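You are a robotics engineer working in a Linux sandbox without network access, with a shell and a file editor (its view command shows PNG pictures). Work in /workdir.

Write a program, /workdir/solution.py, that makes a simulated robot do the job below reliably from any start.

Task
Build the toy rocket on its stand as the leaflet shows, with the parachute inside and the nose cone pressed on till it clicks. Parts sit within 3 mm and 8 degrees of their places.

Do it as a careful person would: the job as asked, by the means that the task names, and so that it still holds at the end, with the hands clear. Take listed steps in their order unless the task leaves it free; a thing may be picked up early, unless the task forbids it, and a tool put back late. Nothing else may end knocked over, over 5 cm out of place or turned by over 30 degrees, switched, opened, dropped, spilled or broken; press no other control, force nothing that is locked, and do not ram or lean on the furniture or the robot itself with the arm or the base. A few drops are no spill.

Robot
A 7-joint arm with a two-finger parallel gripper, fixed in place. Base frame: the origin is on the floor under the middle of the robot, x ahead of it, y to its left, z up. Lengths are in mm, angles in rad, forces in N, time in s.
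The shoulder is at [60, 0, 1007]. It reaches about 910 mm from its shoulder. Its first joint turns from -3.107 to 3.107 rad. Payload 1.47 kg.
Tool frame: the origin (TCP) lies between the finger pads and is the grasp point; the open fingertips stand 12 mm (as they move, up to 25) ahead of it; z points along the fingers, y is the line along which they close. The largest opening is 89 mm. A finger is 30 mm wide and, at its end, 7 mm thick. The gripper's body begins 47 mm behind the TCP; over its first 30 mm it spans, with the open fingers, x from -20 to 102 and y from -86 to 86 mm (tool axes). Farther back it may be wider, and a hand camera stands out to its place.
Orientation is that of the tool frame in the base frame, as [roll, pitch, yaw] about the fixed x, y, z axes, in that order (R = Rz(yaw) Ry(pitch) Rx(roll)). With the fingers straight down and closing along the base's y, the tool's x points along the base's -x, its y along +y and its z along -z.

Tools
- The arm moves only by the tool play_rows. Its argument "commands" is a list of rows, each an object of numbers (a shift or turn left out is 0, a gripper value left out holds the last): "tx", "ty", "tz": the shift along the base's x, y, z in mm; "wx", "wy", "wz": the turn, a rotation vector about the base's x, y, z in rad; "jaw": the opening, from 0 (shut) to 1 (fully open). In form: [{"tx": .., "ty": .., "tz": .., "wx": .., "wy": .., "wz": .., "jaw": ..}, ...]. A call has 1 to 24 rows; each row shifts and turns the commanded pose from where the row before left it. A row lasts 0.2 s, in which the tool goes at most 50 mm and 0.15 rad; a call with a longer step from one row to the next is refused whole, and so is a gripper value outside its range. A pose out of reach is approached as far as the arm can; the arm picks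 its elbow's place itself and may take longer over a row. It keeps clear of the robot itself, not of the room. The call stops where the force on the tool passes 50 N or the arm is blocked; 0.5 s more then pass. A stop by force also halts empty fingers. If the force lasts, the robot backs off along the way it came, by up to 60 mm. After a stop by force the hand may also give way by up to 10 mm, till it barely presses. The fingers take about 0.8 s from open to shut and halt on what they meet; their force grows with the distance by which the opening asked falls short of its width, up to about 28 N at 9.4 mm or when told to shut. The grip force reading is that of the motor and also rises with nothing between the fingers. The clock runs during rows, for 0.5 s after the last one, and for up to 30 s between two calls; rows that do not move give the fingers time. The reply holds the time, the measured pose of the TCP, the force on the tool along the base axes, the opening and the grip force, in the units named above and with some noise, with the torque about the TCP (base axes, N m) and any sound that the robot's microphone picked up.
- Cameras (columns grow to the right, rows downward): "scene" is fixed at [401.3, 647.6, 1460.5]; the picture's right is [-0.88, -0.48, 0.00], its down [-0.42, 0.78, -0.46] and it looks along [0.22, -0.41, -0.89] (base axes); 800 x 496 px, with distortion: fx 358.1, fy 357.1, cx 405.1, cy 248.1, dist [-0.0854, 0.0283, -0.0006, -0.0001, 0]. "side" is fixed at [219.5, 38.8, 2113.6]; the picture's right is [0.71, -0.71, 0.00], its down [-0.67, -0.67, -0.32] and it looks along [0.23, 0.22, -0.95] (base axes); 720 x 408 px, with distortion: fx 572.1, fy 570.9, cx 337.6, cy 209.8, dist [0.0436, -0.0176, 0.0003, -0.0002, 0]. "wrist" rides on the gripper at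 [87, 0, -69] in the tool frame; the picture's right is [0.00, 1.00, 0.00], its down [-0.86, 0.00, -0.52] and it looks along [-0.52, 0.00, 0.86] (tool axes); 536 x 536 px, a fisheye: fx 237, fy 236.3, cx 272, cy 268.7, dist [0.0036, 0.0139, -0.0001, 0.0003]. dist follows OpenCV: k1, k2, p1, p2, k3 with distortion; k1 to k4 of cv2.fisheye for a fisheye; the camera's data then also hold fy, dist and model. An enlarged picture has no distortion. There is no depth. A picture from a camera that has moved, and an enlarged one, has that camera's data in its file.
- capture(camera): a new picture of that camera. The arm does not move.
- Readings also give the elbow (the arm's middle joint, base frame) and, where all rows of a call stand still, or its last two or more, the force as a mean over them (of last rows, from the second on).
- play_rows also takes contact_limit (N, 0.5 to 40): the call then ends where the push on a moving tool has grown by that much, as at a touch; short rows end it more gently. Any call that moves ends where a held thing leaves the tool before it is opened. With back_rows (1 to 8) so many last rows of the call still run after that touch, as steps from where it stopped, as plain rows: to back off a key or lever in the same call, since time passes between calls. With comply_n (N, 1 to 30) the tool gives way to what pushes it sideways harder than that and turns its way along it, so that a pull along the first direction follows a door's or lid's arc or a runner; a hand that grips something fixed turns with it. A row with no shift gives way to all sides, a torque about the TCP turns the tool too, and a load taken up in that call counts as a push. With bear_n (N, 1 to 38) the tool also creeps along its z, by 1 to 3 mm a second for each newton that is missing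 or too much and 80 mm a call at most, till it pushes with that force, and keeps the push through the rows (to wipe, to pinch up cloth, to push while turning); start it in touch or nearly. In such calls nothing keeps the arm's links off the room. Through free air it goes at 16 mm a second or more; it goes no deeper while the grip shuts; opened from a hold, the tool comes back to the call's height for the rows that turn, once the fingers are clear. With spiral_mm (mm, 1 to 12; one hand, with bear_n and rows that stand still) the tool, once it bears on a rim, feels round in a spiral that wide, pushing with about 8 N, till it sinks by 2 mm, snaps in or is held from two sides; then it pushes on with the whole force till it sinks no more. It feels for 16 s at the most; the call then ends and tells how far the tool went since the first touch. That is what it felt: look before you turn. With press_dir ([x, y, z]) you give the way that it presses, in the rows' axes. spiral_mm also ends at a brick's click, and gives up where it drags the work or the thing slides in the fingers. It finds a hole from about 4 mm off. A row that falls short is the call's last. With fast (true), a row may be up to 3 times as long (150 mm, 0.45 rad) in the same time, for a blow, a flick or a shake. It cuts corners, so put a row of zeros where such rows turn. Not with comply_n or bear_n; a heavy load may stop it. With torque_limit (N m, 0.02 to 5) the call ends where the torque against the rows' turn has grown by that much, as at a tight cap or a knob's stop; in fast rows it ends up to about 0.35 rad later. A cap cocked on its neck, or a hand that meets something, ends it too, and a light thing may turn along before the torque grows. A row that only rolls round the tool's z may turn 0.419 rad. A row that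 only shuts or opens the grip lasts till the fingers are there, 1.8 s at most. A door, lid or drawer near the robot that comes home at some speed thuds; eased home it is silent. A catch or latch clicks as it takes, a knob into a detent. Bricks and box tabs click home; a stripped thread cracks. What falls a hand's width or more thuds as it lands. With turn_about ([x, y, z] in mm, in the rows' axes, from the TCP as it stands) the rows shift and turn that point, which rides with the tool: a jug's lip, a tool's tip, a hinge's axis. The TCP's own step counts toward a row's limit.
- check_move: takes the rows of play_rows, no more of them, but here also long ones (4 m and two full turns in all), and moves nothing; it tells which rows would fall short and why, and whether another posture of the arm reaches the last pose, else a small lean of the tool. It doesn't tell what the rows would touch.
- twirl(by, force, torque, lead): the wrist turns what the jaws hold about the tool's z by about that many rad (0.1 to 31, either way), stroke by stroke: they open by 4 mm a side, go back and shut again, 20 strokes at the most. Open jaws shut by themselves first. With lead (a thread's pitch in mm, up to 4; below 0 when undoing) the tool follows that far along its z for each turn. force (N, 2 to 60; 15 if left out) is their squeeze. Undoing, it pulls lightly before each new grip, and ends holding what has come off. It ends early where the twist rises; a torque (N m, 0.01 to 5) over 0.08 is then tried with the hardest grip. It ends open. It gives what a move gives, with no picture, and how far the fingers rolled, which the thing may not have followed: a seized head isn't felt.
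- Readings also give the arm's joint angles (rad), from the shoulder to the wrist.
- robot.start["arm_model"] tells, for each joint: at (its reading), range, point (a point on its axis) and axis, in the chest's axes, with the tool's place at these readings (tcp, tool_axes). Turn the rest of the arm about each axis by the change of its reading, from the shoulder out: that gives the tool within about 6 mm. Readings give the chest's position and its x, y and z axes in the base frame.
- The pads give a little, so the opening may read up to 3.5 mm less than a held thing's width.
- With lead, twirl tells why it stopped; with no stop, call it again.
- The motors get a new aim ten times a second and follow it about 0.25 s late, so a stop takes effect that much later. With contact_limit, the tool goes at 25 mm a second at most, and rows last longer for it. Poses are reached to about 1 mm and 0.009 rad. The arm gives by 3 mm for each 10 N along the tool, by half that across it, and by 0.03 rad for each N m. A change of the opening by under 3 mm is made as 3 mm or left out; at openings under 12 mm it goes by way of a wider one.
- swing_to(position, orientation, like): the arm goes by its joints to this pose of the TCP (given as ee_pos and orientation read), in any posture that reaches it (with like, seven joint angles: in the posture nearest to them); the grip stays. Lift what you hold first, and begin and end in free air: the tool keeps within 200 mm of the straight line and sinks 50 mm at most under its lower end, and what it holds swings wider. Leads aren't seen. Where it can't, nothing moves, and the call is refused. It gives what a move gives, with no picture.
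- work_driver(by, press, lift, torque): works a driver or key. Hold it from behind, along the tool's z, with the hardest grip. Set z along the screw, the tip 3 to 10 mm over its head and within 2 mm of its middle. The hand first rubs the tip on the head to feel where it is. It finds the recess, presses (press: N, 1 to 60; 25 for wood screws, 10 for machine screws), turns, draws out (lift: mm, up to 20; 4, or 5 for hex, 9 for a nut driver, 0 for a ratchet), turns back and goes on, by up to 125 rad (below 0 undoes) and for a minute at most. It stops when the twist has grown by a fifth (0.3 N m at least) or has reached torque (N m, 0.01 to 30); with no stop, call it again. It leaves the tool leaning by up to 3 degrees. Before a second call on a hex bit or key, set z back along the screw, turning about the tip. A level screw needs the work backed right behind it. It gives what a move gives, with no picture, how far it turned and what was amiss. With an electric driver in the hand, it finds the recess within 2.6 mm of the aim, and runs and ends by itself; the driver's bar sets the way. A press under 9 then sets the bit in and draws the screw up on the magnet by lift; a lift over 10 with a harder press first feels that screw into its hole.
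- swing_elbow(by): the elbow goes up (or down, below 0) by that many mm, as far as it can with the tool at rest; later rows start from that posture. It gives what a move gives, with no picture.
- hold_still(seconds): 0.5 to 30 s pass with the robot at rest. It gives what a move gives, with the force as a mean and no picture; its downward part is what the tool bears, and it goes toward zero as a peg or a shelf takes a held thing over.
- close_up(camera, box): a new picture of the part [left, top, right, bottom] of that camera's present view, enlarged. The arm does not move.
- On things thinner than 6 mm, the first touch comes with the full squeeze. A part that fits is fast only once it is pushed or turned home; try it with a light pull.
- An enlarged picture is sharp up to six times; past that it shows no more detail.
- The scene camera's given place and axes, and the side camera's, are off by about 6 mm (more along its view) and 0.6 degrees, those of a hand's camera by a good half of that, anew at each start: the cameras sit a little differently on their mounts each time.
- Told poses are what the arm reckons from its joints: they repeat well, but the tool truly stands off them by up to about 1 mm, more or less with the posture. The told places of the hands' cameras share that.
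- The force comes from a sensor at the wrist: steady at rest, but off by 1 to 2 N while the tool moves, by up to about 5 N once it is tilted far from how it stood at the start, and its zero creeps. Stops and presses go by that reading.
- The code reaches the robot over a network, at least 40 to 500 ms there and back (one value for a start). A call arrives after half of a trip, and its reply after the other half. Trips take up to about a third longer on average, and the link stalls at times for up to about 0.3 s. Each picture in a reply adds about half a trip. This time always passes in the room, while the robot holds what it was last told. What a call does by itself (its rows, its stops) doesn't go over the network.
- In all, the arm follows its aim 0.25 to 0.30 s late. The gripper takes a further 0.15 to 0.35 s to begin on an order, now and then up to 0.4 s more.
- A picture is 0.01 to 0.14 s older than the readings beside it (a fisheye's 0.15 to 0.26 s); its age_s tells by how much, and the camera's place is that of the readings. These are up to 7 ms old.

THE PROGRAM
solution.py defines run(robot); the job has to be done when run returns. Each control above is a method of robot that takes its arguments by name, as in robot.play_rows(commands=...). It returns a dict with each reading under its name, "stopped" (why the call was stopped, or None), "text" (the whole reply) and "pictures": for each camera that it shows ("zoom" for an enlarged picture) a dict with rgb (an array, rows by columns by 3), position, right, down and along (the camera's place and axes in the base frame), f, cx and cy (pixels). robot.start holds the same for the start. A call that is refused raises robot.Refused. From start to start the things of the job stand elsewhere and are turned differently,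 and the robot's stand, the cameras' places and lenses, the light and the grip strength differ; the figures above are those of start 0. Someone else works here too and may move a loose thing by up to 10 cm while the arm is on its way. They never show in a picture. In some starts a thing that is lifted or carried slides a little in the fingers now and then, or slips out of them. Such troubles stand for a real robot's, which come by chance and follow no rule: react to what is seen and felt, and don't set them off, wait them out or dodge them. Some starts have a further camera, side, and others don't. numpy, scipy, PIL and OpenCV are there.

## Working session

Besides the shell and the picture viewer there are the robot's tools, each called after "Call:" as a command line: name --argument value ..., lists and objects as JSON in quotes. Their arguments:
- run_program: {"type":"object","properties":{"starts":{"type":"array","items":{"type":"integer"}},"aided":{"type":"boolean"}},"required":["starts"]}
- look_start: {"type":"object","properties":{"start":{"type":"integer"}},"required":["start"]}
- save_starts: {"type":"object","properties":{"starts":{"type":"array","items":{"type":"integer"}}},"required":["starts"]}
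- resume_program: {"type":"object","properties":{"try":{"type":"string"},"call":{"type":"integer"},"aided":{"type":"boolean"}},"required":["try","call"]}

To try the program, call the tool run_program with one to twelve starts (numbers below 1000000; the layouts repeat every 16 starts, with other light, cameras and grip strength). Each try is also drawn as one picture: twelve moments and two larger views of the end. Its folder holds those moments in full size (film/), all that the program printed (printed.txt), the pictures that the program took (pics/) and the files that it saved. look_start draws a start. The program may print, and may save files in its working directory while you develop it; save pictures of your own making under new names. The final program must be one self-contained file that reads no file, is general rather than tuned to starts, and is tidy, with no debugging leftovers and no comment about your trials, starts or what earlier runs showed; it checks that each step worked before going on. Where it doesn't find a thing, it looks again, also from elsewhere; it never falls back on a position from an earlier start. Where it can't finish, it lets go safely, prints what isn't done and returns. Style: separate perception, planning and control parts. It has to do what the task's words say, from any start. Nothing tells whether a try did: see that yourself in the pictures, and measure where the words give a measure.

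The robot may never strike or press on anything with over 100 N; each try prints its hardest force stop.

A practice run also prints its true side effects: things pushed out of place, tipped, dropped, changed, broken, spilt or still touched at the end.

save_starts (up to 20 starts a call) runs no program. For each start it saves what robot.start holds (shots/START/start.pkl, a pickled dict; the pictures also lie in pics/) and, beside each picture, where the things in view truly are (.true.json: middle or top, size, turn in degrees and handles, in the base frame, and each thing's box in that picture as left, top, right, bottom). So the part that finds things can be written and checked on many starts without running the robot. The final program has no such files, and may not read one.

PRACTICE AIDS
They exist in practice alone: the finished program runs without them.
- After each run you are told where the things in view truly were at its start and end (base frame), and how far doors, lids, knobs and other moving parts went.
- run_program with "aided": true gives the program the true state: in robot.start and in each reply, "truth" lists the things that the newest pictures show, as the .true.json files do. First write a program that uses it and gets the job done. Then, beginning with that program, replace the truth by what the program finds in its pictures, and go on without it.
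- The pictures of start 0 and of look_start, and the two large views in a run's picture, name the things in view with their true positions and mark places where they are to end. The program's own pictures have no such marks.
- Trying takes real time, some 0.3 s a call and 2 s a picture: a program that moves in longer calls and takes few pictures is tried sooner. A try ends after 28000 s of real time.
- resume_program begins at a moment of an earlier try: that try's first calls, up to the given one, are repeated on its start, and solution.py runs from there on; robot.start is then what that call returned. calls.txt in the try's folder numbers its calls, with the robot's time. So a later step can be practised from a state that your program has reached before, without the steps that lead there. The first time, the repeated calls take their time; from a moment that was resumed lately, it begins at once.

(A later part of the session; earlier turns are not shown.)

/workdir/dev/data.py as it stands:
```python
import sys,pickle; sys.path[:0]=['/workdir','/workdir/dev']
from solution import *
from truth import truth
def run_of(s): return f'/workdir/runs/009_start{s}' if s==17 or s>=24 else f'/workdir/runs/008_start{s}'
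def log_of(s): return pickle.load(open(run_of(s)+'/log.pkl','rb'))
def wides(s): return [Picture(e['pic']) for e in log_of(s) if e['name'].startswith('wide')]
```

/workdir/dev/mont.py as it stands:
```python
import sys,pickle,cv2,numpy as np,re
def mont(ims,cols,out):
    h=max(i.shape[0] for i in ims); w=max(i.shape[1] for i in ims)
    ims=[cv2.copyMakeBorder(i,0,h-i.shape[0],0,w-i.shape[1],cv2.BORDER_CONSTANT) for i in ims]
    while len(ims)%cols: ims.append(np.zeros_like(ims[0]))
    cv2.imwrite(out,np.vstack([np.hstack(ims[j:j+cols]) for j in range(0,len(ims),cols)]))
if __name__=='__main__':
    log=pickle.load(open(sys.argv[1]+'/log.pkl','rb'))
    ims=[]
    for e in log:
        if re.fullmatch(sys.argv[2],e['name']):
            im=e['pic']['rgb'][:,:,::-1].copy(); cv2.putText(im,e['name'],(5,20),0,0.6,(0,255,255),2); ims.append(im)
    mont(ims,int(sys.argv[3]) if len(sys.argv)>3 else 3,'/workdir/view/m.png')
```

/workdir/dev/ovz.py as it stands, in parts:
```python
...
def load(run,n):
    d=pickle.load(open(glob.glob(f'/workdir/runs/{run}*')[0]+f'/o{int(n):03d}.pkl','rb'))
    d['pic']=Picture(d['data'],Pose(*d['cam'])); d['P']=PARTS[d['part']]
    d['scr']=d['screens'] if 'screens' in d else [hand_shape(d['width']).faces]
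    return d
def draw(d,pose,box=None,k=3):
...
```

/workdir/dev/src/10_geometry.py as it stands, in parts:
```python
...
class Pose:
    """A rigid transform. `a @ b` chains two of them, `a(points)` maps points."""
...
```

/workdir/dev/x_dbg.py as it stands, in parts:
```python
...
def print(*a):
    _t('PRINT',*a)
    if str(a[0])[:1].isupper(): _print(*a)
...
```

View /workdir/view/m.png

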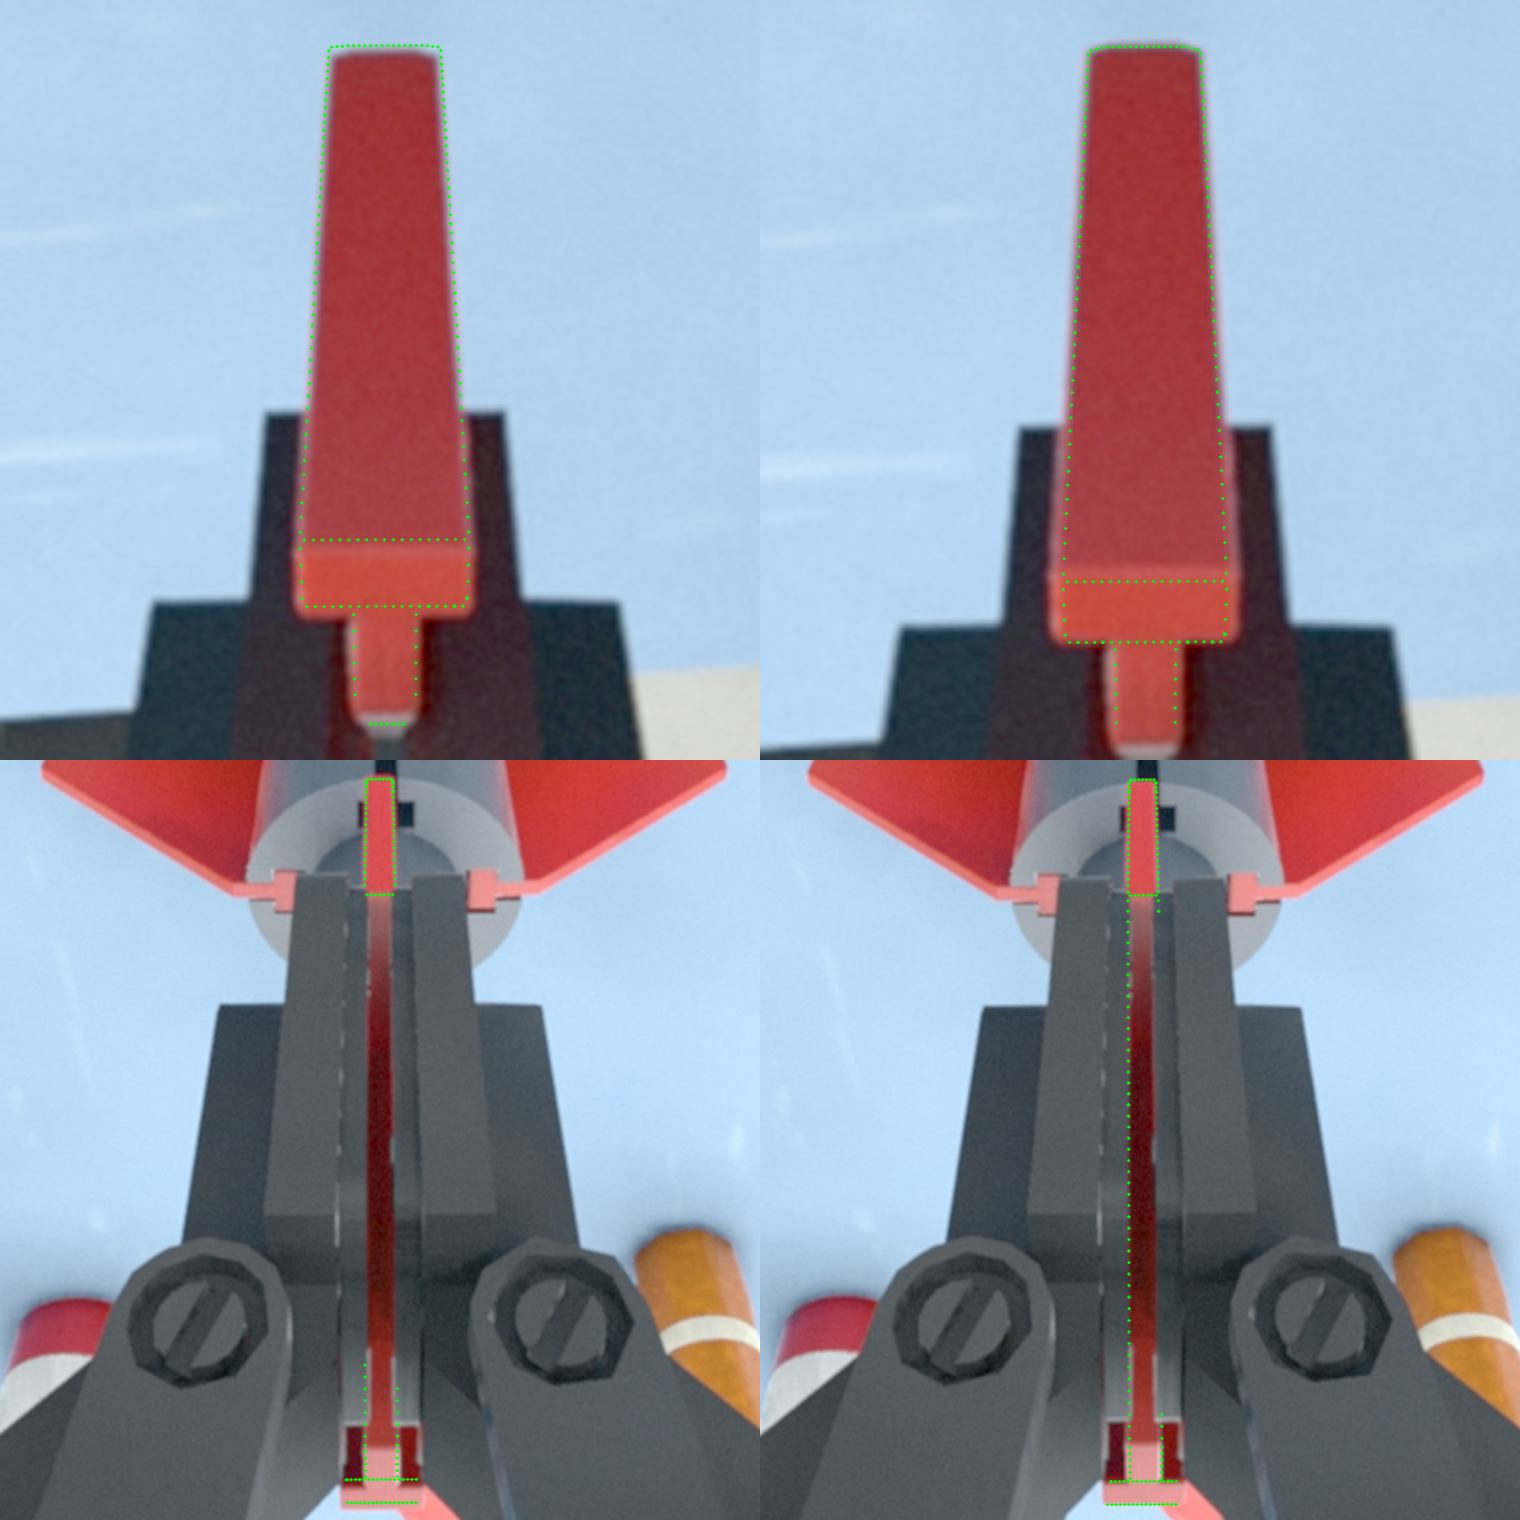

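View /workdir/runs/016_start1/film.png

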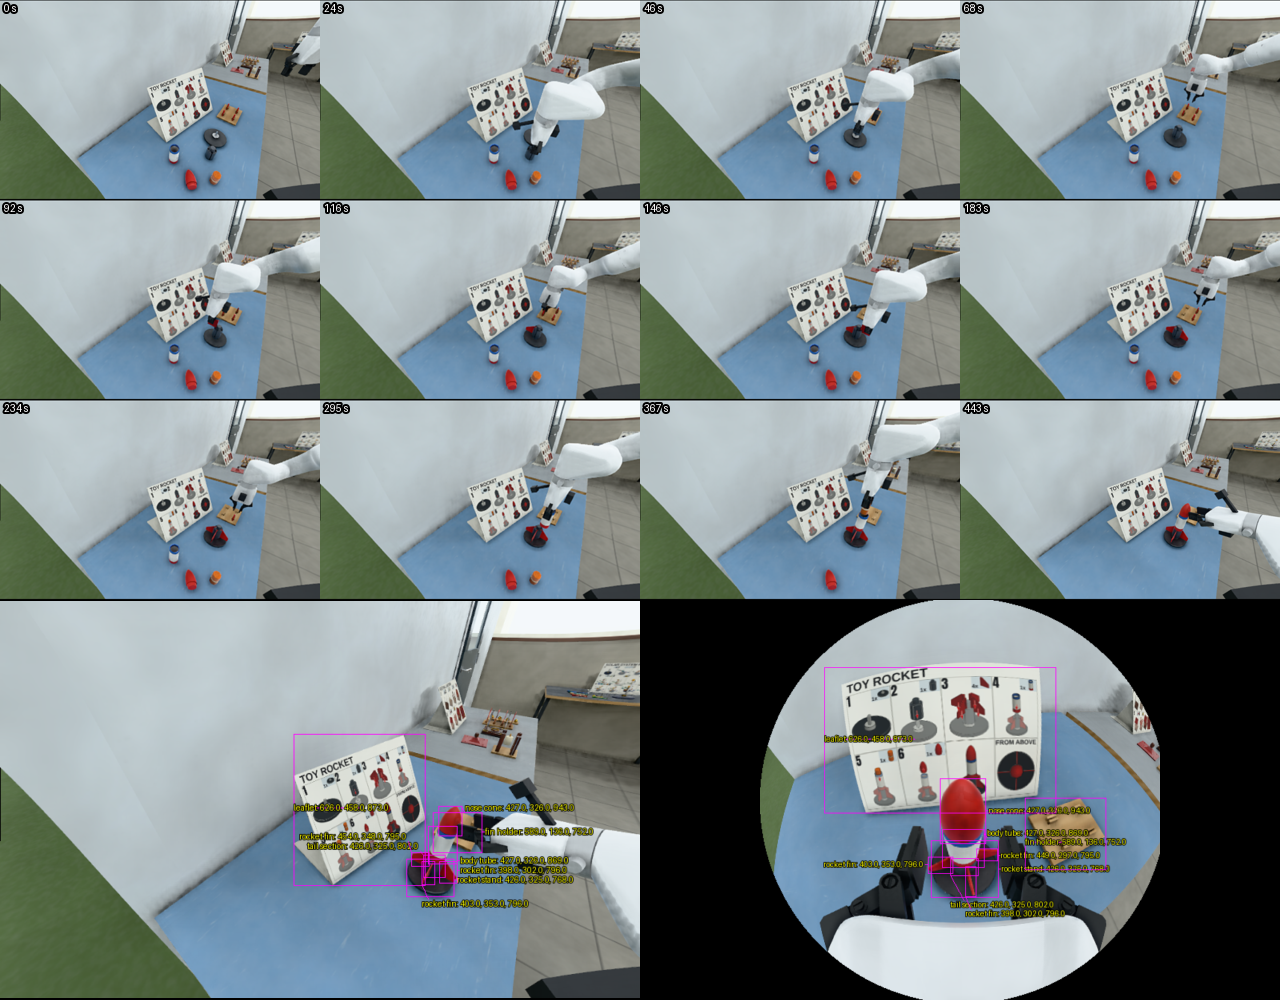

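```bash
cd /workdir/dev; python3 - <<'E'
from ovz import *
ims=[]
for run,n in (('016',23),('016',24),('016',29),('016',32),('016',33),('016',34)):
    d=load(run,n); ims+=[cv2.resize(draw(d,Pose(*d['out'])),None,fx=.7,fy=.7,interpolation=cv2.INTER_AREA)]
mont(ims,3,'/workdir/view/m.png')
E
grep -n "truly\|parachute" ../shots/16/pics/000_wrist.true.json | head -3; python3 -c "
import json
for t in json.load(open('/workdir/shots/16/pics/000_scene.true.json'))['things'] if isinstance(json.load(open('/workdir/shots/16/pics/000_scene.true.json')),dict) else json.load(open('/workdir/shots/16/pics/000_scene.true.json')): print(t)" | cut -c1-250
```

```text
grep: ../shots/16/pics/000_wrist.true.json: No such file or directory
Traceback (most recent call last):
  File "<string>", line 3, in <module>
    for t in json.load(open('/workdir/shots/16/pics/000_scene.true.json'))['things'] if isinstance(json.load(open('/workdir/shots/16/pics/000_scene.true.json')),dict) else json.load(open('/workdir/shots/16/pics/000_scene.true.json')): print(t)
                                                                                                             ~~~~^^^^^^^^^^^^^^^^^^^^^^^^^^^^^^^^^^^^^^^^^^^^^^
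FileNotFoundError: [Errno 2] No such file or directory: '/workdir/shots/16/pics/000_scene.true.json'
```

View /workdir/view/m.png

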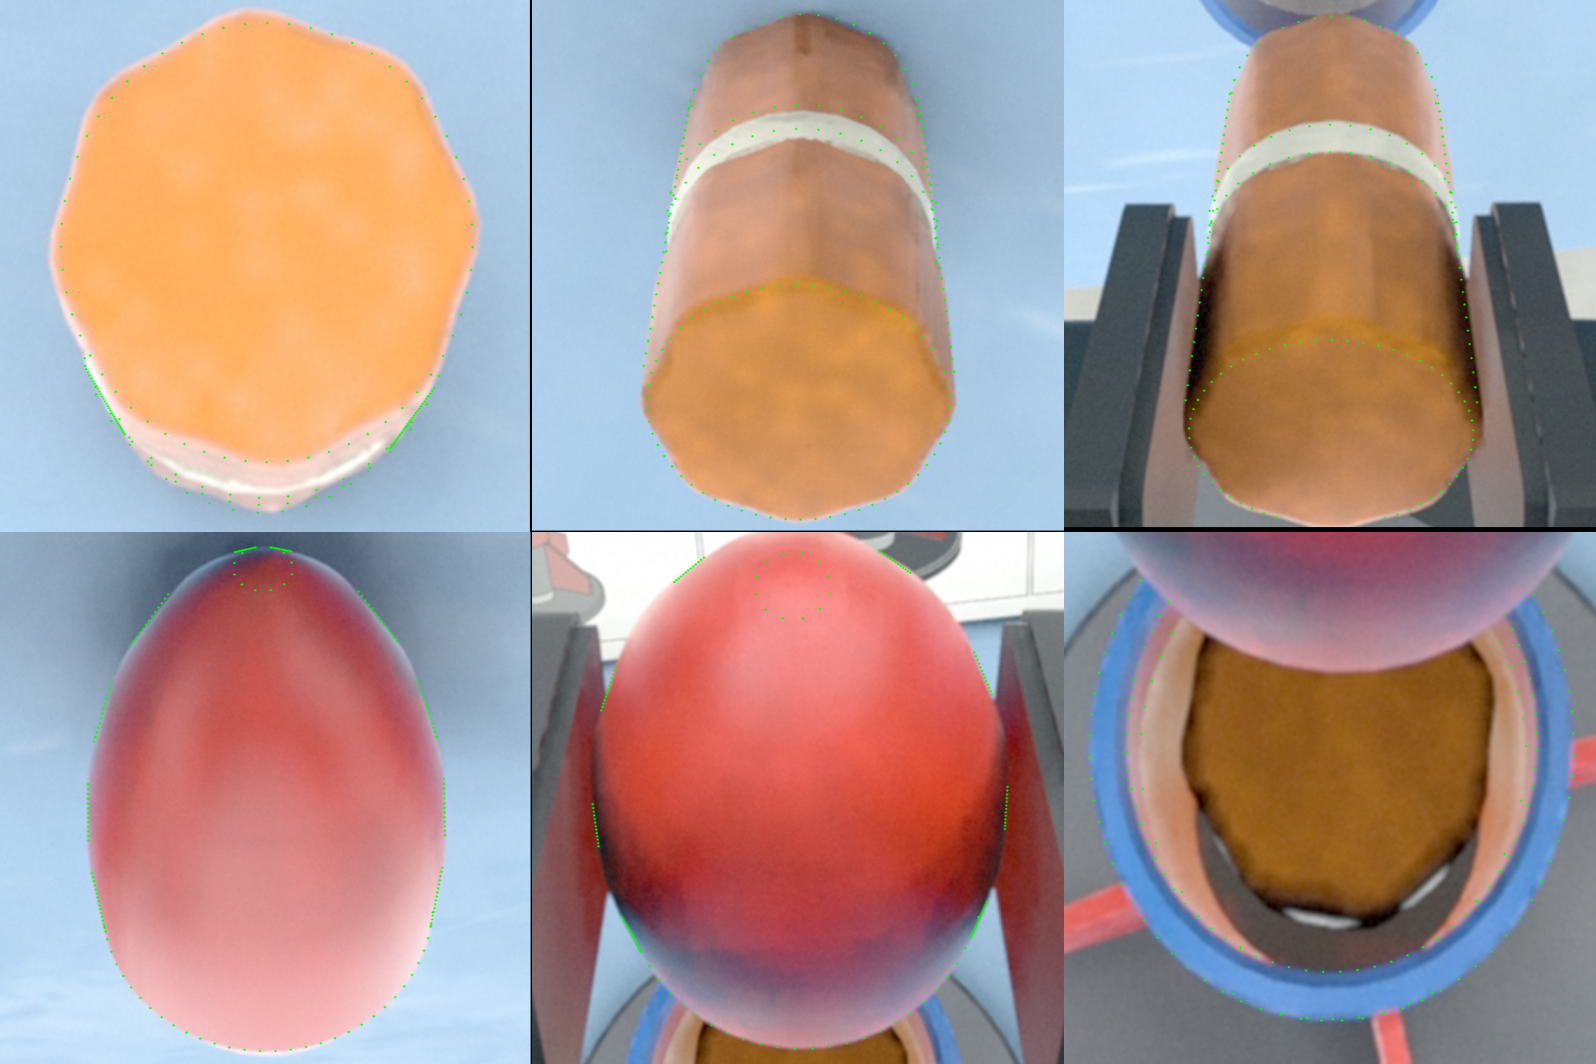

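```bash
cd /workdir/dev; python3 truth.py | cut -c1-230; cat t_plan.py; cat truth.py | head -30; cat t_find.py | head -30
```

```text
0 body t(619@54,y139) nose c(417@53,y-97) rolled(629@64,y167) stand(775@61,y8) tail s(443@33,y-119) fins4(621@16,y-47) ee [122.7, 402.5, 989.0] [ 1.4 -0.2  0.   2.2  0.   1.2 -1.7] chest [-0.0, -0.1, 1007.0]
1 body t(637@64,y151) fin ho(546@14,y-49) nose c(554@70,y-64) rolled(458@69,y74) stand(489@42,y-51) tail s(481@56,y64) fins4(547@14,y-49) ee [487.8, -22.5, 1078.6] [ 1.5 -0.7 -1.1  1.9 -0.6  1.6 -2.7] chest [-0.1, -0.1, 1007.0]
2 body t(592@63,y-157) nose c(406@67,y-51) rolled(519@63,y-3) stand(488@38,y43) tail s(318@52,y65) fins4(648@21,y-17) ee [276.8, 345.5, 1024.0] [ 1.  -0.2 -0.   2.1 -0.   1.3 -2.1] chest [-0.0, 0.0, 1007.1]
3 body t(609@63,y72) nose c(467@47,y-12) rolled(587@26,y-138) stand(591@46,y48) tail s(469@67,y-156) fins4(505@10,y-50) ee [240.5, 345.7, 981.8] [ 1.1 -0.3  0.   2.3  0.   1.1 -2.1] chest [0.0, 0.2, 1007.0]
4 body t(534@-18,y9) leafle(763@-9,y-90) nose c(551@-4,y84) rolled(466@3,y-4) stand(386@-30,y-71) tail s(305@-10,y-68) fins4(655@-49,y-56) ee [488.0, 69.4, 1018.4] [ 1.6 -0.6 -1.2  2.  -0.6  1.4 -2.5] chest [-0.1, 0.1, 1007.2]
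5 body t(579@53,y100) fin ho(507@4,y-25) nose c(402@41,y131) rolled(653@23,y134) stand(530@39,y-142) tail s(685@62,y114) fins4(509@4,y-25) ee [436.6, 73.8, 1045.7] [ 1.5 -0.7 -1.   2.1 -0.6  1.5 -2.4] chest [0.1, 0.1, 1007.1]
6 body t(357@35,y96) fin ho(668@6,y-11) nose c(603@55,y-36) rolled(562@43,y97) stand(534@27,y148) tail s(419@12,y-137) fins4(669@6,y-11) ee [439.9, -151.7, 988.3] [-0.8 -0.2  0.4  2.2  0.1  1.2  2.7] chest [0.0, 0.2, 1007.0]
7 body t(534@40,y5) fin ho(640@-3,y-44) nose c(681@30,y42) rolled(385@34,y-100) stand(552@17,y-86) tail s(484@1,y71) fins4(640@-3,y-44) ee [463.4, 95.5, 1017.1] [ 1.6 -0.6 -1.1  2.1 -0.6  1.4 -2.4] chest [-0.1, -0.1, 1006.9]
8 body t(621@37,y175) nose c(410@38,y-44) rolled(472@57,y-139) stand(634@21,y-50) tail s(505@13,y66) fins4(628@-3,y-65) ee [432.3, 176.6, 1054.9] [ 1.5 -0.4 -0.9  2.  -0.3  1.4 -2.4] chest [0.1, 0.0, 1006.8]
9 body t(529@56,y-126) nose c(578@39,y-85) rolled(702@52,y12) stand(584@23,y-166) tail s(450@56,y8) fins4(711@2,y-60) ee [392.1, 362.2, 1076.9] [ 0.8  0.   0.   1.7  0.   1.4 -2.3] chest [-0.0, -0.1, 1007.0]
10 body t(628@66,y-154) fin ho(693@27,y-62) nose c(657@39,y161) rolled(580@22,y100) stand(539@50,y-115) tail s(501@66,y-151) fins4(694@26,y-62) ee [454.2, 252.1, 980.1] [ 0.6 -0.   0.   2.   0.   1.1 -2.6] chest [-0.2, -0.2, 1007.
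11 body t(558@35,y118) nose c(560@45,y172) rolled(318@52,y16) stand(415@31,y-36) tail s(469@55,y163) fins4(574@5,y-38) ee [253.7, 252.9, 983.0] [ 0.9 -0.5  0.   2.5  0.   1.2 -2.2] chest [-0.1, 0.2, 1007.0]
12 body t(399@27,y-30) fin ho(494@-35,y-82) nose c(354@-1,y-85) rolled(262@4,y-21) stand(485@-11,y4) tail s(374@40,y-15) fins4(495@-35,y-82) ee [392.2, -245.8, 1066.3] [-0.7 -0.2  0.   2.   0.   1.4  2.5] chest [-0.1, 0.0, 1006.9]
13 body t(548@26,y-1) nose c(697@32,y-83) rolled(494@53,y-137) stand(601@45,y-36) tail s(499@14,y-52) fins4(692@7,y-7) ee [257.1, 287.4, 995.2] [ 1.  -0.4  0.   2.4  0.   1.2 -2.2] chest [0.0, -0.0, 1007.0]
14 body t(442@74,y-148) nose c(492@51,y-155) rolled(678@39,y168) stand(649@54,y-30) tail s(574@30,y172) fins4(657@18,y-53) ee [260.4, 364.0, 998.8] [ 1.1 -0.2 -0.   2.2  0.   1.2 -2.1] chest [-0.0, 0.1, 1007.1]
15 body t(534@64,y110) nose c(606@35,y-22) rolled(532@42,y-117) stand(470@20,y-123) tail s(390@45,y177) fins4(699@1,y-45) ee [333.2, 350.1, 998.0] [ 0.9 -0.1  0.   2.1  0.   1.2 -2.2] chest [0.1, 0.1, 1006.9]
from t_find import *
import time
K=Kinematics(pickle.load(open('/workdir/shots/0/start.pkl','rb'))); PL=Planner(K)
def world(s):
    V=views_of(s); T=truth(s); table=TableTop(V)
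    W={}; W[LEAFLET]=Thing(LEAFLET,find_leaflet(V,table)[0],10); things=[W[LEAFLET]]
    for part in (HOLDER,STAND,NOSE,PARACHUTE,TAIL,TUBE):
        th=Thing(part,Evidence(part,V,things).search(table)[0][1],1.0); things.append(th); W[part]=th
        tr=[x for x in T if x['name']==NAMES[part]]
        if part is HOLDER:
            F=[x for x in T if x['name']=='rocket fin']; y=np.radians(F[0]['yaw'])
            th.pose=Pose.upright(*np.mean([x['centre'][:2] for x in F],0),740,y)@Pose(None,(-2,0,0))
            W[FIN]=[Thing(FIN,th.pose@p,1.0) for p in FIN_PLACES]; things+=W[FIN]
        if part in (STAND,TAIL): th.pose=spun(th.pose,np.radians(tr[0]['yaw']))
    return W,things,table
if __name__=='__main__':
  for s in map(int,sys.argv[1:]):
    W,things,table=world(s); o=[]
    if radius(W[STAND].pose.p)>660: W[STAND].pose=Pose.upright(250,560,740,0.14)
    free=list(FITTINGS[FIN].places)
    for th,base in [(W[TAIL],W[STAND])]+[(f,W[TAIL]) for f in sorted(W[FIN],key=lambda f:-radius(f.centre))]+[(W[TUBE],W[TAIL]),(W[PARACHUTE],W[TUBE]),(W[NOSE],W[TUBE])]:
        t=time.time(); places=free if th.part is FIN else FITTINGS[th.part].places
        rest=[x for x in things if x is not th]
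        rate=lambda g:(PL.placing(th.part,g,base,places,rest) or [math.inf])[0]
        g=PL.picking(th,things,rate)
        if g is None: o.append(th.part.name[:4]+' FAIL'); continue
        a=th.pose@g.open; g=g.shut
        c,place,short=PL.placing(th.part,g,base,places,rest)
        b=base.pose@place@g
        hand=Hand(FITTINGS[th.part].thickness,g.inv()(th.part.skin))
        r=PL.route(K.posture(raised(a,30)),stance_of(raised(a,30)),PL.hover(b,place,base),hand,Obstacles(rest))
        side=('T' if g.R[0,0]<0 else 't') if th.part is FIN else ''
        o.append(f"{th.part.name[:4]}{side} {np.degrees(lean_of(a)):.0f}/{np.degrees(lean_of(b)):.0f} tw{stance_of(a)[5]:.1f}/{stance_of(b)[5]:.1f} s{short:.0f} r{r and len(r)} {time.time()-t:.1f}s")
        th.pose=base.pose@place; th.base=base
        if th.part is FIN: free.remove(place)
    print(s,' | '.join(o))
import json,glob,numpy as np
def truth(s):
    out={}
    for f in glob.glob(f'/workdir/shots/{s%16}/pics/*.true.json'):
        for t in json.load(open(f))['things']:
            out[(t['name'],tuple(t['centre'][:2]))]=t
    return list(out.values())
if __name__=='__main__':
    import pickle
    for s in range(16):
        st=pickle.load(open(f'/workdir/shots/{s}/start.pkl','rb'))
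        T=truth(s); o=[]
        fins=[t for t in T if t['name']=='rocket fin']
        for t in T:
            if t['name']=='rocket fin': continue
            x,y=t['centre'][:2]
            o.append(f"{t['name'][:6] if t['name']!='rocket stand' else 'stand'}({np.hypot(x-60,y):.0f}@{np.degrees(np.arctan2(y,x-60)):.0f},y{t['yaw']:.0f})")
        c=np.mean([t['centre'][:2] for t in fins],0)
        print(s,' '.join(sorted(o)),f"fins{len(fins)}({np.hypot(c[0]-60,c[1]):.0f}@{np.degrees(np.arctan2(c[1],c[0]-60)):.0f},y{fins[0]['yaw']:.0f})", 'ee',st['ee_pos'],np.round(st['joint angles'],1), 'chest',st['chest position'])
from data import *
import time
NAMES={STAND:'rocket stand',TAIL:'tail section',TUBE:'body tube',PARACHUTE:'rolled parachute',NOSE:'nose cone',HOLDER:'fin holder',LEAFLET:'leaflet'}
def views_of(s):
    L=log_of(s); F=[e for e in L if e['name'].startswith('finger')][:2]
    m,_=fit_mount([Picture(e['pic']) for e in F],F[0]['width'])
    V=[]
    for e in L:
        if e['name'].startswith('wide'):
            tool=Picture(e['pic']).pose@CAMERA_MOUNT.inv()
            f,r=hand_solids(88.8)
            V.append(Overview(Picture(e['pic'],tool@m),[x.at(tool) for x in f+r[:5]]))
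    return V
if __name__=='__main__':
  for s in range(16,32):
    t=time.time(); V=views_of(s); T=truth(s); table=TableTop(V); things=[]; o=[]
    for part in (LEAFLET,HOLDER,STAND,NOSE,PARACHUTE,TAIL,TUBE):
        if part is LEAFLET:
            p,sh=find_leaflet(V,table); f=[(sh,p),(0,p.shifted([100,0,0]))]
        else: f=Evidence(part,V,things).search(table)
        th=Thing(part,f[0][1]); things.append(th)
        if part is HOLDER: things+=[Thing(FIN,th.pose@p) for p in FIN_PLACES]
        tr=[x for x in T if x['name']==NAMES[part]]
        if part is HOLDER: tr=[dict(centre=np.mean([x['centre'] for x in T if x['name']=='rocket fin'],0))]
        err=np.linalg.norm(th.centre[:2]-tr[0]['centre'][:2]) if tr else -1
        other=[sc for sc,p in f if np.linalg.norm(p(part.centre)[:2]-th.centre[:2])>40]+[0]; other=other[0]
        alt=[sc for sc,p in f if (p.axis[2]>.9)!=th.upright]
        o.append(f"{part.name[:4]} {'U' if th.upright else 'L'} {err:2.0f} {f[0][0]:.2f}/{other:.2f}"+(f"/{alt[0]:.2f}" if alt else ''))
    print(s,' | '.join(o),round(time.time()-t,1))
```

```bash
cd /workdir; grep -n "^#20[6-9]\|^#21[0-2]\|^#23[0-2]\|^#25[0-9] \|^#26[0-3]" runs/016_start1/trace.txt | cut -c1-200; sed -n '211p' runs/016_start1/calls.txt | cut -c1-400; cd dev; time python3 t_plan.py 19 28 25 26 2>&1 | cut -c1-600
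```

```text
368:#206 t324 play_rows 17 [-235.1, 15.9, -59.6]   -> [191.8, 340.7, 890.4] F [-0.1, 0.1, 0.1] w 88.9 q [0.7, -0.5, 0.6, 2.8, 0.5, 0.5, -0.4] | 
371:#208 t327 play_rows 1 [0.0, 0.0, 0.0]  [0.6024774774774775] -> [191.8, 340.8, 890.6] F [-0.2, 0.0, 0.1] w 54.0 q [0.7, -0.5, 0.6, 2.8, 0.5, 0.5, -0.4] | 
372:#209 t329 play_rows 8 [36.4, 84.0, -55.3]   -> [228.3, 425.0, 834.5] F [-0.5, 0.1, -0.5] w 54.0 q [0.4, 0.2, 0.8, 2.3, -0.2, 0.7, 0.1] | 
377:#211 t330 swing_elb 0 [0.0, 0.0, 0.0] {'by': 200}  -> [228.3, 424.8, 834.6] F [-0.5, 0.0, -0.4] w 54.0 q [0.4, 0.2, 0.8, 2.3, -0.2, 0.7, 0.1] | out of reach, approached as far as the arm can: row 
378:#212 t332 play_rows 1 [0.0, 0.0, 0.0]  [1.0] -> [228.3, 424.9, 834.6] F [-0.6, 0.0, -0.4] w 88.9 q [0.4, 0.2, 0.8, 2.3, -0.2, 0.7, 0.1] | 
401:#230 t359 play_rows 5 [-0.0, 0.0, 20.0]   -> [226.8, 426.6, 827.5] F [-0.8, 0.0, -0.6] w 31.5 q [0.3, 0.3, 0.9, 2.3, -0.4, 0.7, 0.2] | 
404:#231 t360 swing_elb 0 [0.0, 0.0, 0.0] {'by': 200}  -> [226.8, 426.6, 827.3] F [-0.2, 0.3, -0.5] w 31.5 q [0.5, 0.2, 0.7, 2.3, -0.2, 0.7, 0.1] | out of reach, approached as far as the arm can: row 
405:#232 t365 play_rows 18 [189.1, -113.4, 174.7]   -> [415.7, 313.6, 1001.8] F [-0.6, 0.2, -0.5] w 31.5 q [0.2, -0.0, 0.5, 2.0, 0.0, 1.2, 0.0] | 
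440:#251 t397 play_rows 1 [0.0, 0.0, 0.0]  [0.7207207207207208] -> [212.0, 430.2, 889.4] F [-0.2, 0.4, -0.4] w 64.2 q [0.5, -0.1, 0.7, 2.5, 0.2, 0.4, -0.2] | 
441:#252 t402 play_rows 23 [63.6, 87.6, -81.4]   -> [274.6, 518.3, 808.1] F [-0.6, 0.4, -0.0] w 64.2 q [0.6, 0.8, 0.5, 1.6, 0.2, 1.2, 1.0] | 
443:#254 t403 play_rows 1 [0.4, 0.1, 0.1]   -> [274.6, 518.2, 808.1] F [-0.6, 0.5, -0.1] w 64.2 q [0.6, 0.8, 0.5, 1.6, 0.2, 1.2, 1.0] | 
444:#255 t405 play_rows 10 [-25.4, 2.4, -36.9] {'contact_limit': 5}  -> [249.4, 520.5, 771.0] F [-0.6, 0.4, -0.2] w 64.2 q [0.7, 0.8, 0.5, 1.6, 0.2, 1.1, 1.0] | 
445:#256 t406 play_rows 3 [-1.3, 0.6, 0.8]   -> [248.8, 521.7, 772.1] F [-0.7, 0.4, -0.2] w 64.2 q [0.7, 0.8, 0.5, 1.6, 0.2, 1.1, 1.0] | 
446:#257 t408 play_rows 3 [-0.9, -0.3, -0.7]   -> [247.8, 520.8, 771.3] F [-0.7, 0.3, -0.1] w 64.2 q [0.7, 0.8, 0.5, 1.6, 0.2, 1.1, 1.0] | 
447:#258 t410 play_rows 1 [0.0, 0.0, 0.0]  [0.0] -> [247.8, 520.7, 771.3] F [-0.7, 0.2, -0.0] w 42.2 q [0.7, 0.8, 0.5, 1.6, 0.2, 1.1, 1.0] | 
448:#259 t411 play_rows 5 [-0.0, -0.0, 20.0]   -> [247.8, 521.0, 791.2] F [-0.7, 0.2, -0.3] w 42.2 q [0.7, 0.8, 0.5, 1.6, 0.3, 1.1, 1.0] | 
451:#260 t416 play_rows 19 [88.7, -92.3, 210.0]   -> [336.7, 428.9, 1001.3] F [-0.3, 0.5, -1.0] w 42.2 q [0.5, -0.2, 0.5, 2.3, 0.4, 0.6, 0.5] | 
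452:#261 t420 play_rows 18 [97.6, -101.5, -29.3]   -> [434.7, 327.7, 971.5] F [0.8, 0.3, -0.6] w 42.2 q [-0.7, -0.5, 1.6, 2.8, 0.4, -0.6, 0.3] | 
456:#263 t422 play_rows 3 [-16.1, -7.8, 0.0]   -> [418.2, 319.7, 971.3] F [1.2, 0.5, -0.9] w 42.2 q [-0.6, -0.5, 1.5, 2.8, 0.4, -0.7, 0.3] | 
211 330.2 s swing_elbow
numpy/linalg/_linalg.py:2431: RuntimeWarning: invalid value encountered in det
  r = _umath_linalg.det(a, signature=signature)
Traceback (most recent call last):
  File "/workdir/dev/t_plan.py", line 31, in <module>
    r=PL.route(K.posture(raised(a,30)),stance_of(raised(a,30)),PL.hover(b,place,base),hand,Obstacles(rest))
  File "/workdir/solution.py", line 1156, in route
    if passable([start, end]):
       ~~~~~~~~^^^^^^^^^^^^^^
  File "/workdir/solution.py", line 1151, in passable
    q, miss = self.kinematics.solve(pose, q, 6)
              ~~~~~~~~~~~~~~~~~~~~~^^^^^^^^^^^^
  File "/workdir/solution.py", line 889, in solve
    error = np.r_[pose.p - tool.p, 300 * turn_vector(pose.R @ tool.R.T)]
                                         ~~~~~~~~~~~^^^^^^^^^^^^^^^^^^^
  File "/workdir/solution.py", line 27, in turn_vector
    return Rotation.from_matrix(matrix).as_rotvec()
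           ~~~~~~~~~~~~~~~~~~~~^^^^^^^^
  File "scipy/spatial/transform/_rotation.pyx", line 1159, in scipy.spatial.transform._rotation.Rotation.from_matrix
numpy.linalg.LinAlgError: SVD did not converge
real	0m39.072s
user	0m38.715s
sys	0m0.231s
```

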